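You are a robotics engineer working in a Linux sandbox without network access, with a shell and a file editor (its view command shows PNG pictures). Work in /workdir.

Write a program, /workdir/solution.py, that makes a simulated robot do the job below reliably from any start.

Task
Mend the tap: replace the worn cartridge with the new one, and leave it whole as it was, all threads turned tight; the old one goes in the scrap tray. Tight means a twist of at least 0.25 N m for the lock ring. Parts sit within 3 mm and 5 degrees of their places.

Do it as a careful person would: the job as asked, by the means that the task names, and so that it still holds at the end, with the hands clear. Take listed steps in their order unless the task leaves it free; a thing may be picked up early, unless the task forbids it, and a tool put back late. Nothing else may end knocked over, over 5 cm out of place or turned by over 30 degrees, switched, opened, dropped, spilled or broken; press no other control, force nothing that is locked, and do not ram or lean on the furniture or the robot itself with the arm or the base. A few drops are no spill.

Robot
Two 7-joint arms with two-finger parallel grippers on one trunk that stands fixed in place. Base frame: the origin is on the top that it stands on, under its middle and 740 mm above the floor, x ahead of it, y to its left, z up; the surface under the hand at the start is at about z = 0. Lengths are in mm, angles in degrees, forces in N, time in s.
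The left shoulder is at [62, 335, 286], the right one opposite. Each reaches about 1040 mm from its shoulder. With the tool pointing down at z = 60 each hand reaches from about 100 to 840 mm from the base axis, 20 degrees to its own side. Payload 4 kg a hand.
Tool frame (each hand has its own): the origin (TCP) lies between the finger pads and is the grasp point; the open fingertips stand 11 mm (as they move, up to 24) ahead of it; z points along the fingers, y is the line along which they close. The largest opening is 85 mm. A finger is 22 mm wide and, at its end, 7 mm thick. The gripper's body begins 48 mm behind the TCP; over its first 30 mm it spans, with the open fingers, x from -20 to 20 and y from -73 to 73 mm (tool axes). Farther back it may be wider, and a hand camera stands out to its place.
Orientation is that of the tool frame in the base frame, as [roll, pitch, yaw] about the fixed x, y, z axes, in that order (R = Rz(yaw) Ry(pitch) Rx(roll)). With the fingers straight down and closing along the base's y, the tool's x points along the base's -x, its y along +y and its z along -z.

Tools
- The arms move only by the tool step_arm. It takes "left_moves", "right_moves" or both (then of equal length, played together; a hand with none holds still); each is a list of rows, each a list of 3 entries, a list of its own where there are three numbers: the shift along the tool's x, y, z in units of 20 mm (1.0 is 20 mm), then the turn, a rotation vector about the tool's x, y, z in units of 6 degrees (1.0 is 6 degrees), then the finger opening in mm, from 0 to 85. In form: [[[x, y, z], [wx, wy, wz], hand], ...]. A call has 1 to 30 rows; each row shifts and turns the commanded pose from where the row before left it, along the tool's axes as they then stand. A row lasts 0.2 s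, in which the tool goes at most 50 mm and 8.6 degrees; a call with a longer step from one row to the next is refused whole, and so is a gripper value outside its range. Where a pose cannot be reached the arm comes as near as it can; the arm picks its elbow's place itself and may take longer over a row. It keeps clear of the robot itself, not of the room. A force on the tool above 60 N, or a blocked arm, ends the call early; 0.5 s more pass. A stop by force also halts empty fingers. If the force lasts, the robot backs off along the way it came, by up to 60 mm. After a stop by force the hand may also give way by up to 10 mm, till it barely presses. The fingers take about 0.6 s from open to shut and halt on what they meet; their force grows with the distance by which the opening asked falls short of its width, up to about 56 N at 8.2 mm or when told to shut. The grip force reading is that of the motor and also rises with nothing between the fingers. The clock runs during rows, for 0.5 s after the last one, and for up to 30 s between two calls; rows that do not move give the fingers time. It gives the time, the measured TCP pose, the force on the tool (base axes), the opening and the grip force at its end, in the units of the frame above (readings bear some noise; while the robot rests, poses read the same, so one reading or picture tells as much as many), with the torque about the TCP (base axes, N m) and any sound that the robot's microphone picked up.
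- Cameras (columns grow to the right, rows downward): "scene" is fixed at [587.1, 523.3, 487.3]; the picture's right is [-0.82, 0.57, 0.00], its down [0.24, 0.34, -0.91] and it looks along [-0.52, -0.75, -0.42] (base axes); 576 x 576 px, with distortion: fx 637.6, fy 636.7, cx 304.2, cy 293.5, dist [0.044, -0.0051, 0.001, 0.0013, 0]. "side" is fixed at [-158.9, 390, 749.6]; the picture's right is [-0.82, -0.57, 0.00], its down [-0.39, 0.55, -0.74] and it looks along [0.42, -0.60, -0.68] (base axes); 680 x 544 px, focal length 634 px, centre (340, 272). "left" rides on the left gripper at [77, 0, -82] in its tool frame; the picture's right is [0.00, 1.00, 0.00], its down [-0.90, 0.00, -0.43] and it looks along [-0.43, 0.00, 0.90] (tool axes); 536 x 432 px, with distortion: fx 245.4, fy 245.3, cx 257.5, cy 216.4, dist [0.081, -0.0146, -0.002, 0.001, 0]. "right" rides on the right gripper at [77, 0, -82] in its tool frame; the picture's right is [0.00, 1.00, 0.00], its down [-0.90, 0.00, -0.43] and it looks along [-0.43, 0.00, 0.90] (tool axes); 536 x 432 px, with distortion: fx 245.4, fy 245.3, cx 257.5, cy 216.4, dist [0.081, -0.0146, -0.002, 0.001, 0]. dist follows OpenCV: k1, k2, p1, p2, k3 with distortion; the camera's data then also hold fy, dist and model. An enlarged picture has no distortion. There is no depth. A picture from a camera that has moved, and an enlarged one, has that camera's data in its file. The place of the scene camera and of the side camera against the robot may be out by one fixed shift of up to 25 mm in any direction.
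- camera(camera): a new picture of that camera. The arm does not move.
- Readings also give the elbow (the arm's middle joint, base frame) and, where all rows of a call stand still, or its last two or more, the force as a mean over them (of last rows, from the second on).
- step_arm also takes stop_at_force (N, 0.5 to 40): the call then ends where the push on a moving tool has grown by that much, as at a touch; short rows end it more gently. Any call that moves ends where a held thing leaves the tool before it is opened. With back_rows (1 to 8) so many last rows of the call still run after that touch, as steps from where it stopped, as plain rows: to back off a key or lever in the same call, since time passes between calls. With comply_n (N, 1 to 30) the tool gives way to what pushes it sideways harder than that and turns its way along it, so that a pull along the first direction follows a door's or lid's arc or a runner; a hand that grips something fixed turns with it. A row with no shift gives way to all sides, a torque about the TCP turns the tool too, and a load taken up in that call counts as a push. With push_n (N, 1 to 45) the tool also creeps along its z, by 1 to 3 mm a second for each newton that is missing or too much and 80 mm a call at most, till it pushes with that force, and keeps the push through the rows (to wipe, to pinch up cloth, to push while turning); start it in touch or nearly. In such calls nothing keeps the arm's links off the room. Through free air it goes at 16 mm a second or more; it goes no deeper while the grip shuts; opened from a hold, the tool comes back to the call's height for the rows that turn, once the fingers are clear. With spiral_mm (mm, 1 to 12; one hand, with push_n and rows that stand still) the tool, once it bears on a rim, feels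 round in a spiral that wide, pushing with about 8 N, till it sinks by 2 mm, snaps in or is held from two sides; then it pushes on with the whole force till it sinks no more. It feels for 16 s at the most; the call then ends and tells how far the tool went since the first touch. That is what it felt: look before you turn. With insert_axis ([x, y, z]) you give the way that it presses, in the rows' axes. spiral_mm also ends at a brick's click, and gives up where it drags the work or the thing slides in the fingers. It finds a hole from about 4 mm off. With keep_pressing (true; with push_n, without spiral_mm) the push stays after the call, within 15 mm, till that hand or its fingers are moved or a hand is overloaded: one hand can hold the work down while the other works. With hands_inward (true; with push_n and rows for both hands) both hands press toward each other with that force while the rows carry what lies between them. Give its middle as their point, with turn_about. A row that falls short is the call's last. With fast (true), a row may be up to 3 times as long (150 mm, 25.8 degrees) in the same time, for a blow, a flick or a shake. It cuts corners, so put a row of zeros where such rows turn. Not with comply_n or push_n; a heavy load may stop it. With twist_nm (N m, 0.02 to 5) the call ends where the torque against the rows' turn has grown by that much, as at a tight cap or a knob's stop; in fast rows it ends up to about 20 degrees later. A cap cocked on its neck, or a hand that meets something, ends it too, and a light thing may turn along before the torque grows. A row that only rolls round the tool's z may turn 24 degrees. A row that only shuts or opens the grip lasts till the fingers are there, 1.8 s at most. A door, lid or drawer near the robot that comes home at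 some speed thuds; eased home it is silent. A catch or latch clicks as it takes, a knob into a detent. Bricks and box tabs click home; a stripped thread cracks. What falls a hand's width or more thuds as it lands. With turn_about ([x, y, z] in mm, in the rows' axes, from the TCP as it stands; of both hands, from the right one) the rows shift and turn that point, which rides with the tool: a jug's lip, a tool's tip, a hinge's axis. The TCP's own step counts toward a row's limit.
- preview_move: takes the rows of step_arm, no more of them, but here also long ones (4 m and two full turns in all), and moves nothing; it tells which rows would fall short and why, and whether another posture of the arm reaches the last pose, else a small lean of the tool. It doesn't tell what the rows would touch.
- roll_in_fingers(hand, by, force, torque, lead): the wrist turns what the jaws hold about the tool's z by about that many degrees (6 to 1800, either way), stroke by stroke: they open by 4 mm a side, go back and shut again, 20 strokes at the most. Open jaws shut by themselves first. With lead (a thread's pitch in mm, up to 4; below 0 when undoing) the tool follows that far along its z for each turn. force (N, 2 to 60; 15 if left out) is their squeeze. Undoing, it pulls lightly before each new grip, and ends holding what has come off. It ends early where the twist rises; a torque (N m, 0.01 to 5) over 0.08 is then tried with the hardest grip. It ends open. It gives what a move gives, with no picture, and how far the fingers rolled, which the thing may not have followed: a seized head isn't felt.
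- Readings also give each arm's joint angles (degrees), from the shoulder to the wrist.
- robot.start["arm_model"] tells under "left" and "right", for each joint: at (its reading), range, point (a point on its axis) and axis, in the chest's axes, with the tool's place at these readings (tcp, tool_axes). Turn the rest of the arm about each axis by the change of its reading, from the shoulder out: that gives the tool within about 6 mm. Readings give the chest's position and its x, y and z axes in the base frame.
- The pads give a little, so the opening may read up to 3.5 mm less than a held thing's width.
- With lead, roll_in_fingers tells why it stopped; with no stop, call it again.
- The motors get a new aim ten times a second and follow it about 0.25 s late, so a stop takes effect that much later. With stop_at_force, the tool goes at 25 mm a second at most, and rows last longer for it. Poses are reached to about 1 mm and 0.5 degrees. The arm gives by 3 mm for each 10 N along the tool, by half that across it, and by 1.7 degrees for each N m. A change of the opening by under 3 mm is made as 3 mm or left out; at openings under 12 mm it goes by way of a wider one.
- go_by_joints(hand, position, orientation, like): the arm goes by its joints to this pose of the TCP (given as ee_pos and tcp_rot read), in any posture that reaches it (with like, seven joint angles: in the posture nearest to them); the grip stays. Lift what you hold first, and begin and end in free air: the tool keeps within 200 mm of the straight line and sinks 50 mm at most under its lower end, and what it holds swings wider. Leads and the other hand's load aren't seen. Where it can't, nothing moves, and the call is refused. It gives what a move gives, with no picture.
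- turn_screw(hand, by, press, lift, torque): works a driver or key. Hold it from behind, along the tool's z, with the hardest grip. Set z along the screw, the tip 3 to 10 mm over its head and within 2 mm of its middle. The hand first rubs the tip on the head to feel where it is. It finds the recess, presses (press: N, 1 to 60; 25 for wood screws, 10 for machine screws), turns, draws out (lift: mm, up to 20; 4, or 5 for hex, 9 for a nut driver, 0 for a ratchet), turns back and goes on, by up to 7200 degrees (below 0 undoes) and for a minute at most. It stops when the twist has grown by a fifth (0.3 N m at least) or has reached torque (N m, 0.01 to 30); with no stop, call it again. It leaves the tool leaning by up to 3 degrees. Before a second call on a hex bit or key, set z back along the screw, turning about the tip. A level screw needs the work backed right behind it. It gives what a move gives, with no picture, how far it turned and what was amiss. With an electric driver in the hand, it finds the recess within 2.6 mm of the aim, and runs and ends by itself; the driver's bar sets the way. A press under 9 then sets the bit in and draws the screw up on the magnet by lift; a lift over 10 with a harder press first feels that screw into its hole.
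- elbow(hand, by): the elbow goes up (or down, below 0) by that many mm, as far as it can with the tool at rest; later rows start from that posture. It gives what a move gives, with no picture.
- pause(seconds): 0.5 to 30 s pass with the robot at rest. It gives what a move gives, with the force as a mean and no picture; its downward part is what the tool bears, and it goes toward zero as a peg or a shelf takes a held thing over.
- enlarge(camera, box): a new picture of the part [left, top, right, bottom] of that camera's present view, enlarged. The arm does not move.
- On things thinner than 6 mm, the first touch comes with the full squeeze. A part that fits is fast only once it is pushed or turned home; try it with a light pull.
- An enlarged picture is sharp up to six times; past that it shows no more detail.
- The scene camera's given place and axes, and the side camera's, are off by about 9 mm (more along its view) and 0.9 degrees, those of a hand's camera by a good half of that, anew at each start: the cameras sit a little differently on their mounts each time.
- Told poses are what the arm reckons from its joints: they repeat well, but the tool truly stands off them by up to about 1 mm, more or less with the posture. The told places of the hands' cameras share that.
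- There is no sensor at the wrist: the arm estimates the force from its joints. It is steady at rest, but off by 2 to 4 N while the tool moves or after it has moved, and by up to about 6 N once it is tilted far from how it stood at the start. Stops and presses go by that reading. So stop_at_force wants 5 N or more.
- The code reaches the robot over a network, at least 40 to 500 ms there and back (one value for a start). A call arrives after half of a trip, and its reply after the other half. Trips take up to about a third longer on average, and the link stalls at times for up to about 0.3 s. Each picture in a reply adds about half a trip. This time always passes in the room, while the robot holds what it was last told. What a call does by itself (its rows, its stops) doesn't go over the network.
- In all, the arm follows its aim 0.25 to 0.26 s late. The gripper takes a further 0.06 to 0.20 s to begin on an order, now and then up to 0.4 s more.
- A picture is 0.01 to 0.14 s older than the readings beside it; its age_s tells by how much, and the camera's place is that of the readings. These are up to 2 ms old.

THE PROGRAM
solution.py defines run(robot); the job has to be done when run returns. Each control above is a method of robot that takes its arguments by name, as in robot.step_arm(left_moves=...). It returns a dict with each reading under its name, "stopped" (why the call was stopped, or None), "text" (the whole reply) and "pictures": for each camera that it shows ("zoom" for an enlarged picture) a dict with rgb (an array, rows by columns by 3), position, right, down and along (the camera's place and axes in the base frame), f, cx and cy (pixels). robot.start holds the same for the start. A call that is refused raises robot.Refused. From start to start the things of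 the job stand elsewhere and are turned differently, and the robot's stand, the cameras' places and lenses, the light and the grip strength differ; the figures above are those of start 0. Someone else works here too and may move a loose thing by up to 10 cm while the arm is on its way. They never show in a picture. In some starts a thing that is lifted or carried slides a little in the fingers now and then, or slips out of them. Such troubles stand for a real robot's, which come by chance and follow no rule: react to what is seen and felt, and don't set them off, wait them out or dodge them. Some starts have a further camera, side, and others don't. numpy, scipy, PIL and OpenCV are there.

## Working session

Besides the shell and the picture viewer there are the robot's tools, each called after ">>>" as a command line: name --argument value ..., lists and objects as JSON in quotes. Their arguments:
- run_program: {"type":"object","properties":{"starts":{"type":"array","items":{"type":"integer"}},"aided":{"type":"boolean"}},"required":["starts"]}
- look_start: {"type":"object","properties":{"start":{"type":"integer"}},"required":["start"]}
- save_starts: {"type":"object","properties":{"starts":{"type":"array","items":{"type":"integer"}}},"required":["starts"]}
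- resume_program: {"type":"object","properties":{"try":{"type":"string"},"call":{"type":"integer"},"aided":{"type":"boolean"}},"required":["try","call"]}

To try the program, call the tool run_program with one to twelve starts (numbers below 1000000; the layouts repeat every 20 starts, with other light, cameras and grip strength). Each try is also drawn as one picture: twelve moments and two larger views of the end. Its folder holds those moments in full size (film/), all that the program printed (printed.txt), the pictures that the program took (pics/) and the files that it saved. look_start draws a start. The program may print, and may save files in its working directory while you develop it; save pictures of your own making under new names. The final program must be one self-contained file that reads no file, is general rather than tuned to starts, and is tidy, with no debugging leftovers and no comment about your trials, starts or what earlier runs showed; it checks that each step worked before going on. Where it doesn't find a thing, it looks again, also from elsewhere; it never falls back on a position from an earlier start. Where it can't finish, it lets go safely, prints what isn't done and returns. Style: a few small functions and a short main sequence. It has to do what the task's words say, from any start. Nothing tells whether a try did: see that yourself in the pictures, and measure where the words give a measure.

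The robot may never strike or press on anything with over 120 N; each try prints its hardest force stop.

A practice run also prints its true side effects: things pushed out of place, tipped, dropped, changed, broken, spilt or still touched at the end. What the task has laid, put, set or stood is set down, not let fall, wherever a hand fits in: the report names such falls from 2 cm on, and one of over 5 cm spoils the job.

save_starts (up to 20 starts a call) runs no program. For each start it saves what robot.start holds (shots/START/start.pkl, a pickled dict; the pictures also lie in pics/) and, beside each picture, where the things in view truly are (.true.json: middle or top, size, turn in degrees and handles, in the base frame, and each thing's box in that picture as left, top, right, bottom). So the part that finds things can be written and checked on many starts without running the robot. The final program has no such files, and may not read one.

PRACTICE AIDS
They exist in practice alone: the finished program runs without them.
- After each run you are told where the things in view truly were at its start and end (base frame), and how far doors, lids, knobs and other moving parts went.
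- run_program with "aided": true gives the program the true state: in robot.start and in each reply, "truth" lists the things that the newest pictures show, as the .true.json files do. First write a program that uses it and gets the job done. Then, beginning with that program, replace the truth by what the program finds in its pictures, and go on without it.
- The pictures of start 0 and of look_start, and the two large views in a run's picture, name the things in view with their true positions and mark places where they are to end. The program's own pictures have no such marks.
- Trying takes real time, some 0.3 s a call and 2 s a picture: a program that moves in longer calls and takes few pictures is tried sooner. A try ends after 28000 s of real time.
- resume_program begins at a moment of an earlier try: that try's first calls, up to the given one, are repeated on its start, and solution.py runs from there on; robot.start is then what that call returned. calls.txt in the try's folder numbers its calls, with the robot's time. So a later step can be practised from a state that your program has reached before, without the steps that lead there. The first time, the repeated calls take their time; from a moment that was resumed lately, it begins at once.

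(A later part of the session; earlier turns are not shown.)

```bash
cd /workdir; cat dev/src/35_room.py dev/src/40_eyes.py
```

```text
# ---------------------------------------------------------------- planning

HIGH = 440.0
REST = {"left": Pose(np.array([320.0, 560.0, 400.0]), downward(130)),
        "right": Pose(np.array([480.0, -400.0, 400.0]), downward(0))}


def grip_on(part, turn, lean=0.0):
    """The grip on an upright part with the camera on a given side."""
    return Grip(part, fingertips(part.tips * UP, downward(turn, lean), part.width), part.width)


def grips_across(part, place):
    """The grips from above on a part that has toppled."""
    floor = max(place.p[2] - part.resting(place.p[:2], place.rot).p[2], 0) + 3
    for (height, slope, width), turn, lean in itertools.product(part.spans, range(0, 360, 15), range(-175, 180, 7)):
        rot = place.rot * spin(turn) * Rot.from_euler("x", slope, degrees=True) * downward(0, lean)
        if tilt_of(rot) > 112 and abs(rot.apply([0, 1, 0])[2]) < 0.3 and not (slope and turn):
            tips = place.apply(height * UP) + rot.apply(9 * UP)
            yield Grip(part, place.inverse() * fingertips(at(tips, max(tips[2] - 8, floor)), rot, width), width)


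def righted(grip):
    """The most upright way in which a hand with this grip can set the part down so that it does not fall back."""
    part, rests = grip.part, np.array([tilt_of(rot) for rot in grip.part.rests])

    def fault(rot):
        tilt = tilt_of(rot)
        return round(tilt if tilt < part.recovers else 60 + tilt / 6 + 2 * np.abs(rests - tilt).min())

    leans = sorted(itertools.product(range(-62, 63, 2), (0, 20, -20, 30, -30, 40, -40)), key=np.linalg.norm)
    ways = sorted((downward(0, *lean) * grip.tool.rot.inv() for lean in leans), key=fault)
    return next((rot for rot in ways if over_table(hand_balls(part.resting(np.zeros(2), rot) * grip.tool, 85)) > 6),
                ways[0])


class Room:
    """Where the things are, and where that leaves room for a hand."""

    def __init__(self):
        self.at = {TRUNK: standing((0, 0))}
        self.fitted = [WORN, RING, DOME, LEVER]

    def seat(self, part):
        return self.at[TAP] * standing((0, 0), part.front, part.seat)

    def shape(self, thing):
        """What a thing looks like at present."""
        fitted = self.fitted if thing is TAP else []
        return thing.shape + tuple(s.moved(standing((0, 0), p.front, p.seat)) for p in fitted for s in p.shape)

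    def things(self):
        return {**self.at, **{part: self.seat(part) for part in self.fitted if TAP in self.at}}

    def gaps(self, balls, but=()):
        return np.min([gaps(balls, thing, pose) for thing, pose in self.things().items() if thing not in but], axis=0)

    def leeway(self, arm, pose, opening, but=()):
        """The hand's clearance at a pose and on its way there from behind and above; -inf out of reach."""
        way = [pose, pose.backed(70), pose.backed(70).raised(60)]
        if any(arm.posture(q) is None for q in way):
            return -np.inf
        balls = np.vstack([hand_balls(q, opening) for q in way + [way[-1].raised(70)]])
        return min(self.gaps(balls, but).min(), 4 * over_table(balls), np.inf if TAP in but else arm.apart(balls) - 10)

    def leeway_at_tap(self, arm, grip):
        return self.leeway(arm, self.seat(grip.part) * grip.tool, grip.opening, [TAP, grip.part, *self.fitted])

    def grasp_upright(self, arm, part, place, leans):
        """The best grip from above on a part that stands, if there is any."""
        rated = []
        for turn, lean in itertools.product(part.turns, leans):
            grip = grip_on(part, turn, lean)
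            leeway = self.leeway(arm, place * grip.tool, grip.opening, [part])
            if leeway > 0:
                direct = abs(lean) <= (0 if part is RING else 30) and self.leeway_at_tap(arm, grip) > 10
                score = 3 * min(leeway, 15) - abs(lean) + 20 * direct - part.turns.index(turn) / 9
                rated.append((score, replace(grip, direct=direct)))
        return max(rated, key=lambda pair: pair[0], default=(0, None))[1]

    def grasp_toppled(self, arm, part, place):
        """The grip with which a part can best be set upright, if there is any."""
        rated = []
        for grip in grips_across(part, place):
            pose = place * grip.tool
            leeway = min(self.leeway(arm, pose, grip.opening, [part]),
                         4 * gaps(hand_balls(pose, grip.opening), part, place).min() + 16)
            if leeway > 0:
                rot, slant = righted(grip), abs(pose.rot.apply([0, 1, 0])[2])
                ease = min(tilt_of(pose.rot), tilt_of(rot * grip.tool.rot)) / 2 - 100 * slant
                rated.append((3 * min(leeway, 15) + ease - tilt_of(rot), grip))
        return max(rated, key=lambda pair: pair[0], default=(0, None))[1]

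    def grasp(self, arm, part, place):
        upright = tilt_of(place.rot) < 20 and self.grasp_upright(arm, part, place, range(-40, 41, 10))
        return upright or self.grasp_toppled(arm, part, place)

    def handy(self, arm, part, place):
        """Whether a part can be taken from a place straight to the tap, or else be set more upright."""
        if tilt_of(place.rot) > part.recovers:
            grip = self.grasp_toppled(arm, part, place)
            return grip and tilt_of(righted(grip)) < tilt_of(place.rot) - 45
        place, grips = standing(place.p, place.yaw), (grip_on(part, turn) for turn in part.turns)
        return any(min(self.leeway(arm, place * g.tool, g.opening), self.leeway_at_tap(arm, g)) > 20 for g in grips)

    def spot(self, arm, free):
        """A free place near the tap for the part in the hand, where it is easy to take again."""
        grip, part, rot = arm.grip, arm.grip.part, righted(arm.grip)
        places = np.array(list(itertools.product(range(100, 620, 20), range(-640, int(self.at[TAP].p[1]), 20))), float)
        balls = np.c_[places, np.full(len(places), 20), np.zeros(len(places))]
        reach, space = np.linalg.norm(places - arm.shoulder[:2], axis=1), self.gaps(balls)
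        cost = np.linalg.norm(places - self.at[TAP].p[:2], axis=1) + np.maximum(340 - reach, 0) / 2
        cost += 2 * np.maximum(170 - gaps(balls, LEAFLET, self.at[LEAFLET]), 0)
        for elbow_room in (80, 60):
            for xy in places[[i for i in np.argsort(cost) if space[i] > elbow_room and 270 < reach[i] < 600]]:
                for turn in (0, 30, -30, 60, -60, 90, -90, 135, -135, 180):
                    yaw = self.seat(part).yaw + turn - yaw_and_tilt(rot * downward(0))[0]
                    place = levelled(part.resting(xy, spin(yaw) * rot))
                    body = part_balls(part, place)
                    if (free(body) and self.gaps(body).min() > elbow_room - 40
                            and self.leeway(arm, place * grip.tool, grip.opening) > 20 and self.handy(arm, part, place)):
                        return place
        raise Trouble(f"no free place for the {part.name}")

    def in_tray(self, arm):
        """The best place in the tray for the part in the hand."""
        grip, tray, rot = arm.grip, self.at[TRAY], righted(arm.grip)
        places = [tray * levelled(grip.part.resting(xy, spin(yaw) * rot)).raised(4) for yaw in range(0, 360, 30)
                  for xy in [np.zeros(2), *(22 * heading(a) for a in range(0, 360, 45))]]
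        return max(places, key=lambda q: min(self.leeway(arm, q * grip.tool, grip.opening, [TRAY]), 30)
                   - np.linalg.norm(grip.part.middle(q)[:2] - tray.p[:2]) / 10)

    def lies_clear(self, part):
        return self.gaps(part_balls(part, self.at[part]), [part]).min() > 30

    def scrapped(self):
        return WORN in self.at and np.abs(self.at[TRAY].inverse().apply(WORN.middle(self.at[WORN]))).max() < 40

    def route(self, arm, goal):
        """The stops on a clear way to above a pose: up or down, then across, with a detour if need be."""
        start, top = arm.pose, max(arm.z, goal.p[2])
        turning_points = [start.p, goal.p, *(arm.shoulder + at(330 * heading(a * arm.sign), 0) for a in (0, 35, -35))]
        detours = [[]] + [[Pose(p, rot)] for p in turning_points for rot in (goal.rot, start.rot)]
        heights = np.r_[top:max(top, HIGH) + 25:25, top - 25:min(arm.z, goal.p[2]):-25]
        for margin, detour, z in itertools.product((20, 5), detours, heights):
            corners = [q.level(z) for q in (start, *detour, goal)]
            legs = [arm.line(a, b, 25) for a, b in zip(corners, corners[1:])]
            way = [q for leg in legs for q in leg]
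            way += [end.level(h) for end in (start, goal) for h in np.arange(z, end.p[2], 25)]
            if all(arm.posture(q, 180) for q in way):
                balls = np.vstack([arm.balls(q) for q in way])
                if min(self.gaps(balls).min(), arm.apart(balls), (balls[:, 2] - balls[:, 3]).min() + 10) > margin:
                    return [corners[0], *(q for leg in legs for q in leg[:0:-16][::-1])]
        raise Trouble("no clear way for the hand")

    def stations(self, arm, point):
        """Poses from which the hand's camera looks down on a point, each from another side."""
        out = arm.outward(Pose(point, downward(0)))
        for turn in (-90, 90, 0, 150, -150, 45, -45):
            poses = [Pose(at(point[:2] - pull * heading(out), z), downward(out + turn)) * standing((40, 0))
                     for z, pull in ((300, 0), (300, 60), (260, 130), (330, -70))]
            clear = (q for q in poses
                     if arm.posture(q) and min(self.gaps(arm.balls(q)).min(), arm.apart(arm.balls(q))) > 30)
            yield from itertools.islice(clear, 1)

    def steadying(self, arm):
        """Where the idle hand can press on the tap's plate with its shut fingers, beside the other one."""
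        others = np.vstack([arm.other.body(), *(hand_balls(arm.other.pose.raised(by), 85) for by in (0, 40, 80))])

        def rate(x, y, yaw, lean):
            pose = fingertips(self.at[TAP].apply([x, y, 18]), downward(yaw, lean), 0)
            way = [pose.raised(by) for by in (0, 50, 100, 170, 240)]
            if any(arm.posture(q) is None for q in way):
                return -np.inf, pose
            balls = np.vstack([hand_balls(q, 0) for q in way])
            clear = min(self.gaps(balls[balls[:, 2] > 36]).min() + 8, apart(hand_balls(pose, 0), others), 22)
            return clear - abs(wrap(yaw - bearing(arm.shoulder - pose.p))) / 20, pose

        points = [(x, side * y) for x, y in ((58, 42), (25, 45)) for side in (1, -1)]
        score, pose = max((rate(x, y, yaw, lean) for x, y in points for yaw in range(0, 360, 15)
                           for lean in (20, 30, 40)), key=lambda j: j[0])
        if score < 3:
            raise Trouble("no room to hold the tap down")
        return pose


# ---------------------------------------------------------------- looking

OVERVIEW = [Pose(at(xy, HIGH), downward(yaw)) for xy, yaw in (((340, -300), 0), ((300, 80), 90), ((220, -100), 180))]
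TILES = np.array([(x, y) for x in (50, 250, 450, 650) for y in (-600, -400, -200, 0, 200, 400)], float)
MOUNT_SLACK = (4, 4, 4, 0.4, 0.4, 0.4)
SEEN, SURE, PLAIN = 0.45, 0.56, 0.72


class Eyes:
    """Finds the things with the working hand's camera and enters them in the room."""

    def __init__(self, hand, room, travel):
        self.hand, self.room, self.travel = hand, room, travel
        self.lens = hand.link.reading["pictures"][hand.side]
        self.camera = hand.pose.inverse() * camera_pose(self.lens)
        self.mount, self.table, self.vantages, self.overview = standing((0, 0)), np.zeros(2), [], []

    def look(self, point=None, radius=0.0, at_held=False):
        """The whole view, or an enlarged one of what lies round a point."""
        hand, size = self.hand, np.array(self.lens["rgb"].shape[1::-1])
        box = np.r_[0, 0, size]
        if point is not None:
            seen = (hand.pose * self.camera * self.mount).inverse().apply(point)
            scale = self.lens["f"] / max(seen[2], 50)
            middle = np.clip(scale * seen[:2] + [self.lens["cx"], self.lens["cy"]], 20, size - 20)
            box = np.r_[np.maximum(middle - scale * radius, 0), np.minimum(middle + scale * radius, size)]
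        shot = hand.link.robot.enlarge(camera=hand.side, box=box.astype(int).tolist())["pictures"]["zoom"]
        hidden = hand_balls(hand.pose, hand.read("opening")) if at_held else hand.balls(hand.pose)
        return View(shot, self.mount, self.table, hidden)

    def look_from(self, station, point=None, radius=0.0):
        self.travel(station)
        self.hand.settle(station)
        return self.look(point, radius)

    def looks(self, point, radius=None):
        """Views of what lies round a point, from one side after another."""
        for station in self.room.stations(self.hand, point):
            with suppress(Trouble):
                yield self.look_from(station, point if radius else None, radius)

    def sweep(self, thing, views, step, tiles=TILES):
        """The likeliest place of a thing on each tile of the table, the plainest and nearest first."""
        shape, slack = self.room.shape(thing), (step, step, 0, 0, 0, 8)
        fits = [locate(views, shape, [thing.resting(xy, rot) for rot in thing.rests], grid(100, step), step, slack, 3)
                for xy in tiles]
        near = self.room.at.get(thing, self.room.at.get(TAP, OVERVIEW[2])).p
        return sorted(fits, key=lambda fit: np.linalg.norm((fit.pose.p - near)[:2]) / 3000 - fit.share)

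    # at the start

    def calibrate(self, views, reaches):
        """Finds out how the camera sits on the hand, from views of the tap; tells whether they now agree."""
        shape, slack = self.room.shape(TAP), (reaches[0] / 2, reaches[0] / 2, 0, 0, 0, reaches[0] / 3)
        self.room.at[TAP], change = refine(views, shape, self.room.at[TAP], slack, reaches, MOUNT_SLACK)
        self.mount *= change
        for view in {*views, *self.overview}:
            view.camera *= change
        return judge(views, shape, self.room.at[TAP], reaches[-1]).share > SEEN

    def circle_tap(self):
        tap, views = self.room.at[TAP].p, []
        out = self.hand.outward(Pose(tap, downward(0)))
        for turn, z, aside in ((-135, 300, (0, 50)), (-45, 215, (-10, 0)), (45, 215, (-10, 0)), (135, 215, (-10, 0))):
            self.travel(Pose(at(tap, z), downward(out + turn)) * standing(aside))
            views += [self.look(at(tap, 50), 100), self.look(at(tap, 145), 40)]
        return views

    def find_tap(self):
        tiles = TILES
        for _ in range(2):
            self.room.at[TAP] = self.sweep(TAP, self.overview, 10, tiles)[0].pose
            tiles, found = [self.room.at[TAP].p[:2]], self.calibrate(self.overview, (20, 15, 15, 10, 10, 7, 5, 4))
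        self.room.at[LEAFLET] = self.sweep(LEAFLET, self.overview, 16, TILES[TILES[:, 0] > 400])[0].pose
        return found and self.calibrate(self.circle_tap(), (10, 8, 6, 5, 4, 3, 2, 1.5, 1, 0.8, 0.6))

    def survey(self):
        """Looks over the table, from other places if need be, till the tap, the tray and the cartridge are found."""
        floor = grid(200, 20) * [1, 2, 1] + [300, -100, 0]
        for aside in (standing((0, 0)), standing((-30, 40), 30), standing((-30, -40), -30)):
            self.mount, self.vantages = standing((0, 0)), [station * aside for station in OVERVIEW]
            self.overview = [self.look_from(station) for station in self.vantages]
            tints = [v.sample(v.tint, slice(None), floor[v.sample(v.sight, 0, floor)]) for v in self.overview]
            self.table = np.median(np.hstack(tints), axis=1)
            for view in self.overview:
                view.sort_colours(self.table)
            if self.find_tap():
                return self.search(TRAY), self.search(NEW)
        raise Trouble("the tap cannot be found")

    # on the way

    def inspect(self, thing, point):
        """The best fit of a thing near a point, seen from two sides, or from three where it does not lie flat."""
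        looks, loose = self.looks(point, thing.extent + 20), isinstance(thing, Part)
        views = list(itertools.islice(looks, 2))
        if not views:
            return Fit(standing(point), 0, 0)
        yaw = self.room.at[thing].yaw if thing in self.room.at else 0
        poses = [thing.resting(point[:2], spin(yaw) * rot) for rot in thing.rests]
        heights, slack = ((0, 9, 18), (3, 3, 3, 4, 4, 6)) if loose else ((0,), (3, 3, 0, 0, 0, 6))
        fit = locate(views, self.room.shape(thing), poses, grid(36, 3, heights), 3, slack, 12)
        if loose and fit.share < PLAIN:
            views += itertools.islice(looks, 1)
            fit = max(judge(views, thing.shape, fit.pose, 0.9), locate_tilted(views, thing, point), key=lambda f: f.weight)
        return fit

    def changes(self, thing):
        """The places where something has turned up since the overview, apart from the parts that are known."""
        views, room = [self.look_from(station) for station in self.vantages], self.room
        known = [part_balls(part, room.at[part]) for part in (LEVER, DOME, RING, WORN) if part in room.at and part is not thing]
        for view in views:
            view.hide(np.vstack([np.zeros((0, 4)), *known]))
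        points = np.r_[grid(600, 10, (20,)) + [300, -100, 0], room.at[TAP].apply([[0, 0, 125]])]
        points = points[np.all(np.abs(points - [300, -100, 0]) < [400, 600, 200], axis=1)]
        score = sum(view.sample(view.novelty(old), 0, points) for view, old in zip(views, self.overview))
        score /= 0.7 + sum(view.sample(view.sight, 0, points) for view in views)
        score /= 1 + np.linalg.norm((points - room.at[thing].p)[:, :2], axis=1) / 400
        for _ in range(5):
            point = points[score.argmax()]
            score[np.linalg.norm(points - point, axis=1) < 45] = 0
            yield point

    def leads(self, thing):
        """Places at which to look for a thing, batch by batch, each from fresh views."""
        def likely(views, tiles=TILES):
            fits = self.sweep(thing, views, 5 if isinstance(thing, Part) else 10, tiles)
            return [thing.middle(fit.pose) for fit in fits[:3] if fit.share > 0.2]

        if thing not in self.room.at:
            yield likely(self.overview)
        else:
            last = thing.middle(self.room.at[thing])
            if isinstance(thing, Part):
                yield self.changes(thing)
            for view in itertools.islice(self.looks(last), 2):
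                yield likely([view], last[:2] + grid(300, 200)[:, :2])
        for station in OVERVIEW:
            yield likely([self.look_from(station)], TILES[np.linalg.norm(TILES - station.p[:2], axis=1) < 420])

    def search(self, thing):
        """Follows up the leads till the thing is plain to see, or one of a batch is sure enough."""
        for batch in self.leads(thing):
            best = Fit(standing((0, 0)), 0, 0)
            for point in batch:
                best = max(best, self.inspect(thing, point), key=lambda fit: fit.share)
                if best.share > PLAIN:
                    break
            if best.share > SURE:
                self.room.at[thing] = levelled(best.pose)
                return
        raise Trouble(f"the {thing.name} cannot be found")

    def measure(self, thing):
        """Takes a close look at a thing; tells whether it is still where it was thought to be."""
        before = self.room.at[thing]
        view = self.look(before.apply([25 * (thing is LEVER), 0, thing.waist]), thing.extent)
        fit = locate([view], thing.shape, [before], grid(8, 2), 3 if thing is TRAY else 2, (3, 3, 0, 0, 0, 6))
        if fit.share < SEEN or fit.pose.off(before) > 8:
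            return False
        self.room.at[thing] = fit.pose
        return True

    def measure_tap(self):
        """Measures the tap afresh; tells whether it could be made out."""
        before, shape = self.room.at[TAP], self.room.shape(TAP)
        views = [self.look(at(before.p, 50), 100), self.look(at(before.p, 122), 42)]
        fit = judge(views, shape, refine(views, shape, before, (3, 3, 0, 0, 0, 2), (6, 4, 3, 2, 1.2, 0.8, 0.6))[0], 0.6)
        if fit.share > SEEN:
            self.room.at[TAP] = fit.pose
        return fit.share > SEEN

    def measure_grip(self):
        """Sees how the part sits in the fingers, in which it may have slid."""
        tool, grip = self.hand.pose, self.hand.grip
        held = tool * grip.tool.inverse()
        view = self.look(grip.part.middle(held), 44, at_held=True)
        slides = np.outer(np.arange(-10, 11), tool.rot.apply(UP))
        fit = locate([view], grip.part.shape, [held], slides, 2, (1.5, 1.5, 2, 1.5, 1.5, 3))
        if fit.share > SEEN:
            self.hand.grip = replace(grip, tool=fit.pose.inverse() * tool)

    def free(self, balls):
        """Whether the table was seen to be bare under and round some balls."""
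        points = np.vstack([at(ball, 0) + (ball[3] + 25) * grid(1, 0.25) for ball in balls])
        return np.any([view.sample(view.colours, 0, points) for view in self.overview], axis=0).mean() > 0.9
```

```bash
cd /workdir; cat dev/src/50_job.py; cat dev/tail_drop.py; cat dev/brief.sh; cat dev/sub.py
```

```text
# ---------------------------------------------------------------- the job

STROKE, PITCH, TIGHT = 230.0, 2.0, 0.65


class Job:
    def __init__(self, robot):
        self.link = Link(robot)
        self.hand, self.helper = Arm(self.link, "right"), Arm(self.link, "left")
        self.hand.other, self.helper.other = self.helper, self.hand
        self.room = Room()
        self.eyes = Eyes(self.hand, self.room, self.travel)
        self.thread, self.steadied = 0.0, False

    def travel(self, goal, arm=None):
        """Takes a hand to a pose in free air; an arm that gets stuck starts afresh from its place of rest."""
        arm = arm or self.hand
        for _ in range(3):
            stops = self.room.route(arm, goal)
            if all(arm.reach(stop) and arm.square() for stop in stops) and arm.reach(goal):
                return
            arm.move(arm.pose.level(HIGH))
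            arm.swing(REST[arm.side]) or arm.swing(arm.pose)
        raise Trouble("a place is out of the hand's reach")

    def prepare(self):
        for arm in (self.helper, self.hand):
            arm.move(arm.pose.raised(50))
            if not arm.swing(REST[arm.side]):
                self.travel(REST[arm.side], arm)
        self.eyes.survey()

    # taking

    def over_tap(self, tool, height):
        """Hovers over a pose at the tap, a little back so that the camera sees its top, and measures the tap."""
        for attempt in range(5):
            before = self.room.at[TAP]
            self.travel((before * tool * standing((-20 if self.hand.grip else 0, 0))).raised(height + 15 * attempt))
            seen = self.eyes.measure_tap()
            if seen and self.room.at[TAP].off(before) < 4:
                return self.room.at[TAP] * tool
            if not seen and attempt % 2:
                self.eyes.search(TAP)
        raise Trouble("the tap cannot be made out")

    def close_on(self, grip, pose):
        """Feels its way down round a part and grips it; tells whether the part is between the fingers."""
        hand = self.hand
        hand.move(pose.backed(35), 15)
        if hand.move(pose, 5, stop_at_force=8):
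            hand.settle(pose)
            if hand.clasp(grip):
                return True
        hand.move(pose.backed(70), 15)
        return False

    def take_off(self, part):
        hand, room = self.hand, self.room
        if part is RING:
            grip = grip_on(part, hand.outward(Pose(room.at[TAP].p, downward(0))) - STROKE / 2 - room.at[TAP].yaw)
        else:
            grip = max((grip_on(part, turn) for turn in part.turns), key=lambda g: min(room.leeway_at_tap(hand, g), 20))
        hand.opening = grip.opening
        for _ in range(4):
            pose = self.over_tap(standing((0, 0), part.front, part.seat) * grip.tool, 75)
            if not self.close_on(grip, pose):
                continue
            if self.unscrew(pose) if part is RING else self.pull(26 if part is WORN else 3):
                room.fitted.remove(part)
                hand.move(pose.raised(155 - part.seat if part is not WORN else 52), 10)
                return
            self.steady()
        raise Trouble(f"the {part.name} does not come off")

    def pull(self, stroke):
        """Pulls the gripped part up till it has come `stroke` and hangs free; gives up before the tap lifts."""
        hand, start, idle = self.hand, self.hand.pose, self.hand.lift
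        while True:
            hand.nudge(1.0 if hand.z - start.p[2] < 2 else 2.5)
            risen, force = hand.z - start.p[2], idle - hand.lift
            if risen > stroke and force < 8:
                return True
            if force > (45 if self.steadied else 21) or risen > stroke + (10 if self.steadied else 3):
                hand.touch(start.p[2] - 3, force)
                return False

    def steady(self):
        """Has the left hand press the tap's plate down, while the right one waits aside."""
        helper, pose = self.helper, self.room.steadying(self.helper)
        self.let_go()
        if self.steadied:
            return
        self.travel(REST["right"])
        helper.opening, self.steadied = 0, True
        self.travel(pose.raised(110), helper)
        helper.move(pose.raised(20), 15)
        idle = helper.lift
        helper.touch(pose.p[2] - 8)
        for _ in range(8):
            if helper.lift - idle < 18:
                helper.nudge(-1.5)

    def release_tap(self):
        if self.steadied:
            self.travel(REST["right"])
            self.helper.move(self.helper.pose.raised(110), 15)
            self.travel(REST["left"], self.helper)
            self.steadied = False

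    def pick_up(self, part):
        hand, room = self.hand, self.room
        for _ in range(8):
            grip = room.grasp(hand, part, room.at[part])
            if grip is None:
                raise Trouble(f"no way to get the fingers round the {part.name}")
            hand.opening = grip.opening
            self.travel((room.at[part] * grip.tool).backed(75))
            if self.eyes.measure(part) and self.close_on(grip, room.at[part] * grip.tool):
                del room.at[part]
                hand.move(hand.pose.raised(30), 10)
                return
            self.eyes.search(part)
        raise Trouble(f"the {part.name} cannot be picked up")

    # screwing

    def regrip(self, pose):
        self.hand.jaws(RING.width + 12)
        self.hand.move(pose, 10)
        self.hand.settle(pose, 0.8)
        if not self.hand.clasp(grip_on(RING, 0)):
            raise Trouble("the fingers missed the lock ring")

    def turn(self, angle, rate, torque):
        """Screws in (undoes below 0), following the thread; gives the angle turned and whether it got stiff."""
        hand, before = self.hand, self.hand.pose.yaw
        n = int(np.ceil(abs(angle) / rate))
        stopped = hand.play([hand.row([0, 0, PITCH * angle / 360 / n], [0, 0, angle / n])] * n, twist_nm=torque)
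        return (np.sign(angle) * (before - hand.pose.yaw) + 45) % 360 - 45, bool(stopped)

    def unscrew(self, start):
        """Undoes the ring stroke by stroke, under a light pull that frees it at the thread's end."""
        hand, turned = self.hand, 0.0
        for stroke in range(12):
            self.thread = turned
            if stroke:
                self.regrip(start.raised(PITCH * turned / 360))
                hand.nudge(2.0)
            else:
                turned += self.turn(-10, 2, 1.5)[0]
            turned += self.turn(-STROKE + 10 * (stroke == 0), 12, 1.0)[0]
            z = hand.z
            if z - start.p[2] > 4.5:
                hand.nudge(3)
                if hand.z - z > 1.5:
                    return True
                hand.nudge(-3)
        raise Trouble("the lock ring does not come off")

    def tighten(self, home):
        """Screws the ring down, slowly towards the thread's end, till the wrist feels that it is tight."""
        hand, turned = self.hand, 0.0
        for stroke in range(12):
            self.regrip(home.raised(6 - PITCH * turned / 360))
            hand.nudge(-0.5 if stroke else -2.0)
            angle, stiff = self.turn(STROKE, 12 if turned + STROKE < self.thread + 30 else 4, 0.35)
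            turned += angle
            for _ in range(16 * stiff):
                hand.play([hand.row(turn=[0, 0, 1.5])])
                if hand.read("torque")[2] > TIGHT:
                    if turned < self.thread - 180:
                        raise Trouble("the lock ring binds before it is home")
                    return
        raise Trouble("the lock ring does not get tight")

    # putting

    def let_go(self):
        self.hand.jaws(self.hand.grip.opening)
        self.hand.move(self.hand.pose.backed(75), 20)

    def set_down(self, place):
        """Lowers the part till it stands, lets go and looks that it stays; False if something is in the way."""
        hand, part = self.hand, self.hand.grip.part
        pose = place * hand.grip.tool
        hand.move(pose.raised(15), 20)
        if not hand.touch(pose.p[2] - 10) or hand.z > pose.p[2] + 11:
            hand.move(pose.raised(75), 20)
            return False
        self.let_go()
        self.room.at[part] = place
        if not self.eyes.measure(part):
            self.eyes.search(part)
        return True

    def park(self):
        """Sets the part in the hand down on a free patch of the table."""
        part = self.hand.grip.part
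        for _ in range(3):
            place = self.room.spot(self.hand, self.eyes.free)
            self.travel((place * self.hand.grip.tool).raised(45))
            self.eyes.measure_grip()
            if self.set_down(place):
                return True
            self.room.at[Thing(f"something at {place.p}", part.blocks)] = place
        raise Trouble(f"the {part.name} cannot be set down")

    def scrap(self):
        """Stands the worn cartridge in the tray."""
        hand, room = self.hand, self.room
        for _ in range(5):
            place = room.in_tray(hand)
            self.travel((place * hand.grip.tool).raised(75))
            self.eyes.measure_grip()
            if self.eyes.measure(TRAY) and self.set_down(place):
                return room.scrapped()
            self.eyes.search(TRAY)
        raise Trouble("the worn cartridge cannot be put into the tray")

    def lower_into_tap(self, part):
        """Lines the part up over the tap and lowers it; gives the tool's pose with it home, None if it sticks."""
        hand, room = self.hand, self.room
        front = part.front
        if part is RING:
            start = hand.outward(Pose(room.at[TAP].p, downward(0))) + STROKE / 2
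            front = start - room.at[TAP].yaw - hand.grip.tool.yaw
        seat = standing((0, 0), front, part.seat)
        clear = (114 if part is NEW else 145) - part.seat
        self.over_tap(seat * hand.grip.tool, clear + 55)
        self.eyes.measure_grip()
        pose = room.at[TAP] * seat * hand.grip.tool
        hand.move(pose.raised(clear + 15), 15)
        hand.move(pose.raised(clear), 8)
        hand.settle(pose.raised(clear), 0.5)
        rest = pose.p[2] + {RING: 6, NEW: 22}.get(part, 1.5)
        hand.touch(rest - 6)
        if hand.z > rest + 3.5:
            hand.play([hand.row()] * 3, push_n=8, spiral_mm=3)
            hand.touch(rest - 6)
        if hand.z < rest + 3.5:
            rot = pose.rot if part is NEW else downward(pose.yaw)
            return fingertips(room.seat(part).apply(part.tips * UP), rot, part.width)
        hand.move(pose.raised(clear + 15), 10)
        return None

    def press(self, part, home):
        """Presses the dome or the lever home with the fingertips, till it snaps."""
        hand = self.hand
        gap, top = (30.0, 24.5) if part is DOME else (0.0, 26.5)
        tips = fingertips(self.room.seat(part).apply(top * UP), home.rot, gap)
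        hand.jaws(hand.grip.opening)
        hand.move(tips.raised(18), 20)
        hand.jaws(gap)
        idle = hand.lift
        hand.touch(tips.p[2] - 4)
        snapped = self.link.heard("snap")
        while not snapped and hand.lift - idle < 50 and hand.z > tips.p[2] - 6:
            hand.nudge(-1.2)
            snapped = self.link.heard("snap")
        hand.move(tips.raised(50), 20)
        if not snapped:
            raise Trouble(f"the {part.name} does not snap home")

    def push_in(self, home):
        """Pushes the cartridge down to the floor of its bore."""
        hand = self.hand
        for force in (25, 38):
            hand.touch(home.p[2] - 12, force)
            if hand.z < home.p[2] + 2.5:
                return
        raise Trouble("the new cartridge does not go home")

    def fit(self):
        """Builds the part in the hand into the tap, or sets it down for a better grip and says False."""
        part = self.hand.grip.part
        self.link.heard("snap")
        home = self.hand.grip.direct and (self.lower_into_tap(part) or self.lower_into_tap(part))
        if not home:
            self.park()
            self.eyes.search(part)
            return False
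        self.room.fitted.append(part)
        if part in (DOME, LEVER):
            self.press(part, home)
        else:
            self.tighten(home) if part is RING else self.push_in(home)
            self.let_go()
        return True

    def retrieve(self, part):
        """Finds out where a part has fallen."""
        if part in self.room.fitted:
            self.room.fitted.remove(part)
        self.room.at[part] = standing(self.hand.pose.p)
        self.hand.opening = 85.0
        self.hand.move(self.hand.pose.level(max(self.hand.z, 260)))
        self.release_tap()
        self.eyes.search(part)

    def bring(self, part, put):
        """Takes a part and puts it where it belongs, fetching it again if it slips out on the way."""
        for _ in range(12):
            try:
                if part in self.room.fitted:
                    self.take_off(part)
                elif put == self.scrap and self.room.scrapped() or put == self.park and self.room.lies_clear(part):
                    return None
                else:
                    self.pick_up(part)
                if put():
                    return self.release_tap()
            except Dropped as mishap:
                print(mishap)
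                self.retrieve(part)
        raise Trouble(f"the {part.name} cannot be brought to its place")

    def withdraw(self):
        """Sets down whatever is still held and takes the hands clear."""
        hand = self.hand
        with suppress(Trouble, Dropped, self.link.robot.Refused):
            if hand.grip and hand.grip.part not in self.room.fitted:
                hand.move(hand.pose.raised(60), 10, stop_at_force=15)
                self.park()
        with suppress(Dropped):
            if hand.grip:
                hand.touch(0)
        hand.jaws(85)
        hand.move(hand.pose.level(max(hand.z, 320)), 25)
        with suppress(Trouble):
            self.release_tap()


def run(robot):
    job = Job(robot)
    steps = [(LEVER, job.park), (DOME, job.park), (RING, job.park), (WORN, job.scrap),
             (NEW, job.fit), (RING, job.fit), (DOME, job.fit), (LEVER, job.fit)]
    try:
        job.prepare()
        while steps:
            job.bring(*steps[0])
            del steps[0]
    except (Trouble, robot.Refused) as trouble:
        print(f"Stopped: {trouble}. Not done: " + ", ".join(f"{put.__name__} the {part.name}" for part, put in steps))
    job.withdraw()


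# ================= development only: lets parts fall on purpose
import zlib
DROP=dict(mode='tap',times=2)
D.dropped={}
def _let_fall(job):
    h=job.hand; g=h.grip; held=h.pose*g.tool.inverse()
    print('   DROP',g.part.name,'from',np.r_[held.p,held.yaw],'rel tap',job.room.at[TAP].inverse().apply(held.p))
    h.jaws(g.width+7); h.play([h.row()]*5); h.jaws(0)
    raise Dropped(f'the {g.part.name} was let fall')
def _carry(name):
    f=getattr(Job,name)
    def g(self):
        h=self.hand; part=h.grip.part; key=(part.name,D.step); rng=D.rng
        if name==D.step and D.dropped.get(key,0)<DROP['times'] and 180-tilt_of(h.grip.tool.rot)<12 and self.room.leeway_at_tap(h,h.grip)>10:
            D.dropped[key]=D.dropped.get(key,0)+1
            off=rng.choice([0,0,4,10,20,35])*heading(rng.uniform(0,360)) if DROP['mode']=='tap' else rng.uniform(60,220)*heading(rng.uniform(130,260))
            low=122 if 'cartridge' in part.name else 146
            goal=self.room.at[TAP]*standing(off,part.front,low+rng.uniform(0,45))*h.grip.tool
            self.travel(goal); _let_fall(self)
        return f(self)
    g.__name__=name; setattr(Job,name,g)
for n in ('park','scrap','fit'): _carry(n)
_bring=Job.bring
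def bring(self,part,put):
    if not hasattr(D,'rng'): D.rng=np.random.default_rng(zlib.crc32(np.asarray(self.link.robot.start['pictures']['scene']['rgb']).tobytes()))
    D.step=put.__name__; return _bring(self,part,put)
Job.bring=bring
_changes=Eyes.changes
def changes(self,thing):
    old=D.tag; D.tag='changes:'+thing.name; pts=list(_changes(self,thing)); D.tag=old; t=D.T[TN[thing]]
    print('   LANDED',thing.name,t['centre'],'rel',self.room.at[TAP].inverse().apply(t['centre']),'yaw',t['yaw'],'tilt',t['tilt'],'leads',*[p.round() for p in pts],'pic',len(D.log)-3)
    return pts
Eyes.changes=changes
# usage: brief.sh run [from-pattern]
sed -n "/${2:-DROP}/,\$p" /workdir/runs/$1/log.txt | grep -v -E "swing|measure_tap tap True|heard|stop_at|MOVED|let fall|^retrieve|^set_down" | sed -E 's/ cpu [0-9]+//; s/\[ +/[/g; s/ +\]/]/g; s/  +/ /g; s/\.[0-9]([] ])/\1/g; s/\.([] ])/\1/g' | cut -c1-${3:-170}
def sub(p,*pairs):
    p='/workdir/dev/'+p; s=open(p).read()
    for a,b in pairs:
        assert s.count(a)==1,(p,a,s.count(a))
        s=s.replace(a,b)
    open(p,'w').write(s)
def between(p,start,end,new):
    p='/workdir/dev/'+p; s=open(p).read(); a=s.index(start); b=s.index(end,a) if end else len(s)
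    open(p,'w').write(s[:a]+new+s[b:])
```

```bash
cd /workdir; cat dev/tail_log.py; cat dev/vis.py; ls runs | tail -30; ls v; cat v/e3.py v/e4.py
```

```text
# ================= development only: logging
import json,builtins,time as _time
np.set_printoptions(precision=1,suppress=True,linewidth=200)
def print(*a):
    line=' '.join(str(x) for x in a)
    open('log.txt','a').write(line+'\n')
    if 'slipped' in line or line.lstrip().startswith(('Stopped',)): builtins.print(line[:200])
TN={NEW:'new cartridge',WORN:'worn cartridge',LEVER:'tap lever',DOME:'dome cover',RING:'lock ring',TAP:'tap body',TRAY:'faucet scrap',LEAFLET:'leaflet'}
D=type('D',(),{})(); D.T={}; D.log=[]; D.job=None; D.t=0; D.tag=''; D.was=None; D.rel0=None
def true(thing):
    t=D.T.get(TN.get(thing))
    if not t: return None
    c=t.get('centre') or t['top']; xy=np.array(c[:2]); yaw=t['yaw']; z=t.get('foot_top_z',[0])[0] if isinstance(thing,Part) else 0
    if thing is TAP: return standing(xy+28*heading(yaw),yaw+180)
    if thing is LEVER: return standing(xy+33.6*heading(yaw),yaw+180,z)
    if thing in(NEW,WORN): return standing(xy-1.3*heading(yaw+90),yaw+90,z)
    if thing is LEAFLET: return standing(xy,yaw+90)
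    return standing(xy,yaw+180,z)
def show(thing,pose):
    q=true(thing); t=D.T.get(TN.get(thing),{})
    s=f'{np.r_[pose.p,pose.yaw,tilt_of(pose.rot)]}'
    if q is not None: s+=f' err {np.r_[pose.p-q.p,wrap(pose.yaw-q.yaw)]}' if t.get('tilt',0)<3 else f" TRUE {t['centre']} {t['yaw']} tilt {t['tilt']}"
    return s
def watch(name,r,kw):
    R=D.job.hand; t0=D.t=r.get('time_s',D.t)
    if r.get('heard'): print('   heard',r['heard'],t0)
    if name not in('enlarge','start') and ('reach' in r['text'] or 'short' in r['text'] or 'spiral_mm' in kw or (r['stopped'] and 'asked' not in r['stopped'])): print('   !!',t0,R.pose.p,[l for l in r['text'].split('\n') if not l.startswith(('left_','right_','chest','time_s','left joints','right joints'))])
    if name=='go_by_joints': print('   swing',t0,R.read('joint angles').round().tolist())
    if r.get('stopped') and ('twist_nm' in kw or 'stop_at_force' in kw): print('   ',t0,{k:v for k,v in kw.items() if 'moves' not in k},R.pose.p,round(R.pose.yaw),R.read('wrist_force'),R.read('torque')[2])
    held=R.grip and R.grip.part
    for t in r.get('truth',[]):
        old=D.T.get(t['name'])
        if old and 'centre' in t and t['name']!=TN.get(held) and (np.abs(np.subtract(old['centre'],t['centre'])).max()>2 or abs(old['tilt']-t['tilt'])>3):
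            print('   MOVED',t0,t['name'],old['centre'],old['yaw'],'->',t['centre'],t['yaw'],t['tilt'],'hand',R.pose.p)
        D.T[t['name']]=t
class Spy:
    def __init__(s,robot): s.robot=robot; s.start=robot.start; s.Refused=robot.Refused; s.n=0
    def __getattr__(s,name):
        def call(**kw):
            r=getattr(s.robot,name)(**kw); s.n+=1
            if name!='enlarge': D.job.link.reading=r
            watch(name,r,kw)
            if name=='enlarge':
                R=D.job.hand; e=D.job.eyes; held=R.grip and R.pose*R.grip.tool.inverse()
                D.log.append(dict(tag=D.tag,call=s.n,truth=dict(D.T),p=list(R.pose.p),rot=list(R.read('tcp_rot')),opening=float(R.read('opening')),load=R.grip and R.grip.part.name,held=held and [*held.p,*held.rot.as_rotvec(degrees=True)],fitted=[p.name for p in D.job.room.fitted],t=D.t,
                    mount=[*e.mount.p,*e.mount.rot.as_rotvec(degrees=True)],table=[float(v) for v in e.table],at={t.name:[*p.p,*p.rot.as_rotvec(degrees=True)] for t,p in D.job.room.at.items()}))
                json.dump(D.log,open('log.json','w'))
            return r
        return call
_init=Job.__init__
def _new_init(s,robot):
    D.job=s; D.spy=Spy(robot); _init(s,D.spy); watch('start',robot.start,{})
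Job.__init__=_new_init
def _names(a): return [getattr(x,'name',None) or (np.r_[x.p,x.yaw] if isinstance(x,Pose) else x if isinstance(x,np.ndarray) and x.size<4 else '') for x in a]
def _wrap(name):
    f=getattr(Job,name)
    def g(self,*a):
        print(name,D.t,'call',D.spy.n,*_names(a)); return f(self,*a)
    g.__name__=name; setattr(Job,name,g)
for n in 'take_off pick_up park scrap fit steady set_down press retrieve withdraw'.split(): _wrap(n)
_locate,_judge,_grasp=locate,judge,Room.grasp
def judge(*a): D.fit=_judge(*a); return D.fit
def locate(*a): D.fit=_locate(*a); return D.fit
def grasp(s,arm,part,place):
    t=_time.process_time(); g=_grasp(s,arm,part,place)
    if not g: print('   grasp',part.name,'NONE',show(part,place)); return g
    p=place*g.tool; direct=g.direct
    print('   grasp',part.name,'width',g.width,'turn',round(yaw_and_tilt(g.tool.rot)[0]),'lean',round(180-tilt_of(g.tool.rot)),'world lean',round(180-tilt_of(p.rot)),'direct',direct,'leeway',round(s.leeway(arm,p,g.opening,[part])),'righted',round(tilt_of(righted(g))),f'cpu {_time.process_time()-t:.0f}'); return g
Room.grasp=grasp
def _eye(name):
    f=getattr(Eyes,name)
    def g(self,*a):
        old=D.tag; thing=a[0] if a and isinstance(a[0],Thing) else self.hand.grip.part if name=='measure_grip' else TAP; D.tag=name+':'+thing.name; t=_time.process_time(); g0=self.hand.grip; n=len(D.log)
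        r=f(self,*a); D.tag=old; cpu=f'cpu {_time.process_time()-t:.0f} pic {n}'
        if name=='sweep': print('   sweep',thing.name,*[f'{thing.middle(x.pose)[:2].round()}/{tilt_of(x.pose.rot):.0f}:{x.share:.2f}' for x in r[:3]],cpu)
        elif name=='calibrate': print('   calibrate',r,round(D.fit.share,2),show(TAP,D.fit.pose),np.r_[self.mount.p,self.mount.rot.as_rotvec(degrees=True)])
        elif name=='measure_grip': print('   grip',thing.name,round(D.fit.share,2),show(thing,D.fit.pose),'slid',self.hand.grip.tool.inverse().p-g0.tool.inverse().p,cpu)
        elif name=='inspect': print('   inspect',thing.name,'at',a[1],round(r.share,2),round(r.weight),show(thing,r.pose),cpu)
        elif name not in('search','circle_tap'): print('  ',name,thing.name,r,round(D.fit.share,2),show(thing,D.fit.pose),cpu)
        return r
    setattr(Eyes,name,g)
for n in 'sweep calibrate circle_tap inspect search measure measure_tap measure_grip'.split(): _eye(n)
"""Offline harness for the perception code."""
import sys,json,glob,types,time,pickle,os,numpy as np,cv2
FILES=['10_head.py','12_shapes.py','15_things.py','20_arm.py','30_view.py','35_room.py','40_eyes.py']
S=types.ModuleType('S'); sys.modules['S']=S
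exec(compile(''.join(open('/workdir/dev/src/'+f).read() for f in FILES),'S','exec'),S.__dict__)
from S import *
np.set_printoptions(precision=2,suppress=True,linewidth=200)
NOMOUNT=Pose(np.zeros(3),Rot.identity())
TN={'new cartridge':'new cartridge','worn cartridge':'worn cartridge','lever':'tap lever','dome':'dome cover','lock ring':'lock ring','tap':'tap body','scrap tray':'faucet scrap','leaflet':'leaflet'}
def true(T,name):
    t=T[TN[name]]; c=t.get('centre') or t['top']; xy=np.array(c[:2]); yaw=t['yaw']; z=t.get('foot_top_z',[0])[0] if name not in('tap','scrap tray','leaflet') else 0
    if name=='tap': return standing(xy+28*heading(yaw),yaw+180)
    if name=='lever': return standing(xy+33.6*heading(yaw),yaw+180,z)
    if 'cartridge' in name: return standing(xy-1.3*heading(yaw+90),yaw+90,z)
    if name=='leaflet': return standing(xy,yaw+90)
    return standing(xy,yaw+180,z)
def load(d):
    log=json.load(open(d+'/log.json')); fs=[f for f in sorted(glob.glob(d+'/pics/*.png')) if '/000_' not in f]
    assert len(log)==len(fs),(d,len(log),len(fs))
    for l,f in zip(log,fs): l['file']=f; l['tool']=Pose(np.array(l['p']),Rot.from_euler('xyz',l['rot'],degrees=True))
    return log
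def shot(l):
    f=l if isinstance(l,str) else l['file']
    j=json.load(open(f.replace('.png','.json'))); im=cv2.imread(f)[...,::-1]
    if 'dist' in j:
        K=np.array([[j['f'],0,j['cx']-.5],[0,j['fy'],j['cy']-.5],[0,0,1]]); K2=K.copy(); K2[1,1]=j['f']
        im=cv2.undistort(np.ascontiguousarray(im),K,np.array(j['dist'],float),None,K2)
    j['rgb']=im; return j
def view(l,mount=None,table=None):
    s=shot(l); balls=hand_balls(l['tool'],l['opening'])
    if mount is None: mount=twist(np.array(l['mount']))
    if table is None: table=l['table']
    if l['load'] and not l['tag'].startswith(('held','measure_grip')):
        part=PARTS[l['load']]; balls=np.r_[balls,part_balls(part,twist(np.array(l['held'])) if 'held' in l else true(l['truth'],part.name))]
    v=View(s,mount,np.float32(table),balls); v.rgb=s['rgb']; return v
def draw(v,items,scale=1,text=''):
    im=np.ascontiguousarray(v.rgb[...,::-1]); cv2.drawContours(im,cv2.findContours(np.uint8(v.sight[0,1:-1,1:-1]),cv2.RETR_LIST,cv2.CHAIN_APPROX_NONE)[0],-1,(0,160,255),1)
    im=cv2.resize(im,None,fx=scale,fy=scale,interpolation=cv2.INTER_CUBIC)
    for k,(shape,pose) in enumerate(items):
        seen=v.camera.inverse()*pose; P,_=outline(shape,seen.inverse().p)
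        for u in (v.pixels(seen.apply(P))+.5)*scale-.5:
            if abs(u).max()<5000: cv2.circle(im,tuple(np.rint(u*16).astype(int).tolist()),int(16*1.1),[(255,0,255),(0,255,255),(0,255,0)][k%3],-1,cv2.LINE_AA,4)
    cv2.putText(im,text,(3,14),0,0.5,(0,255,255),1,cv2.LINE_AA)
    return im
def tile(ims,cols,out='/workdir/v/t.png',h=None):
    if h: ims=[cv2.resize(i,None,fx=h/i.shape[0],fy=h/i.shape[0],interpolation=cv2.INTER_AREA) for i in ims]
    H=max(i.shape[0] for i in ims); W=max(i.shape[1] for i in ims)
    ims=[np.pad(i,((0,H-i.shape[0]),(0,W-i.shape[1]),(0,0))) for i in ims]
    while len(ims)%cols: ims.append(np.zeros_like(ims[0]))
    cv2.imwrite(out,np.vstack([np.hstack(ims[i:i+cols]) for i in range(0,len(ims),cols)]))
def six(p): return np.r_[p.p,p.rot.as_rotvec(degrees=True)]
RUNS=sorted(glob.glob('/workdir/runs/021_*')+glob.glob('/workdir/runs/023_*'))
PARTS={p.name:p for p in (LEVER,DOME,RING,NEW,WORN,TRAY,TAP,LEAFLET)}
def tapshape(names): return TAP.shape+tuple(s.moved(standing((0,0),PARTS[n].front,PARTS[n].seat)) for n in names for s in PARTS[n].shape)
ALL=['worn cartridge','lock ring','dome','lever']
def err(p,q): return np.r_[p.p-q.p,wrap(p.yaw-q.yaw)]
023_start117
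023_start118
023_start119
023_start120
023_start122
023_start130
023_start135
024_start0
024_start101
025_start100
025_start102
025_start103
025_start104
025_start105
025_start106
025_start107
025_start114
025_start117
025_start118
025_start120
025_start122
026_start1
026_start14
026_start6
027_start1
027_start14
027_start3
027_start5
027_start6
027_start8
a.png
a.txt
b.png
b.txt
c1.py
c2.py
c2.txt
c3.py
c4.py
c5.py
c6.py
c7.py
c8.py
c9.py
cal.pkl
d1.py
dev1.py
e1.py
e2.py
e3.py
e4.py
g1.py
g2.py
g3.py
g4.py
geom.json
m1.py
mounts.pkl
o1
s1.py
s2.py
scene0.png
scene1.png
show.py
t.png
t0.png
t1.png
import sys; sys.path.insert(0,'/workdir/dev')
from vis import *
ims=[]
for run in sorted(glob.glob('/workdir/runs/026_*')):
    log=load(run); idx=[i for i,l in enumerate(log) if l['tag'].startswith('odd')]
    groups=[idx[i:i+4] for i in range(0,len(idx),4)]
    if run.endswith('14'): groups.append([42,43,47,48])
    for g in groups:
        l=log[g[0]]; part=PARTS[l['tag'].split(':')[1]]; t=l['truth'][TN[part.name]]; c=np.array(t['centre']); tap=twist(np.array(l['at']['tap']))
        point=at(tap.p,125) if c[2]>60 else at(c[:2]+[5,-8],20)
        views=[view(log[i]) for i in g[:3]]; t0=time.time()
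        f=locate_tilted(views,part,point)
        print(run[-10:],part.name,t['centre'],t['yaw'],t['tilt'],'->',part.middle(f.pose),round(f.pose.yaw),round(tilt_of(f.pose.rot)),round(f.share,2),round(f.weight),f'{time.time()-t0:.0f}s')
        ims+=[draw(v,[(part.shape,f.pose)]) for v in views]
tile(ims,6,h=260)
import sys; sys.path.insert(0,'/workdir/dev')
from vis import *
ims=[]
for run,g,pt in (('027_start3',(20,21,22),(425,135,20)),('027_start8',(22,23,24),(195,-115,20)),('027_start14',(20,21,22),(145,-85,20))):
    log=load('/workdir/runs/'+run); views=[view(log[i]) for i in g]
    f=locate_tilted(views,LEVER,np.array(pt,float)); print(f.share,[v.tally(LEVER.shape,f.pose,0.9) for v in views])
    ims+=[draw(v,[(LEVER.shape,f.pose)]) for v in views]
tile(ims,3,h=434)
```

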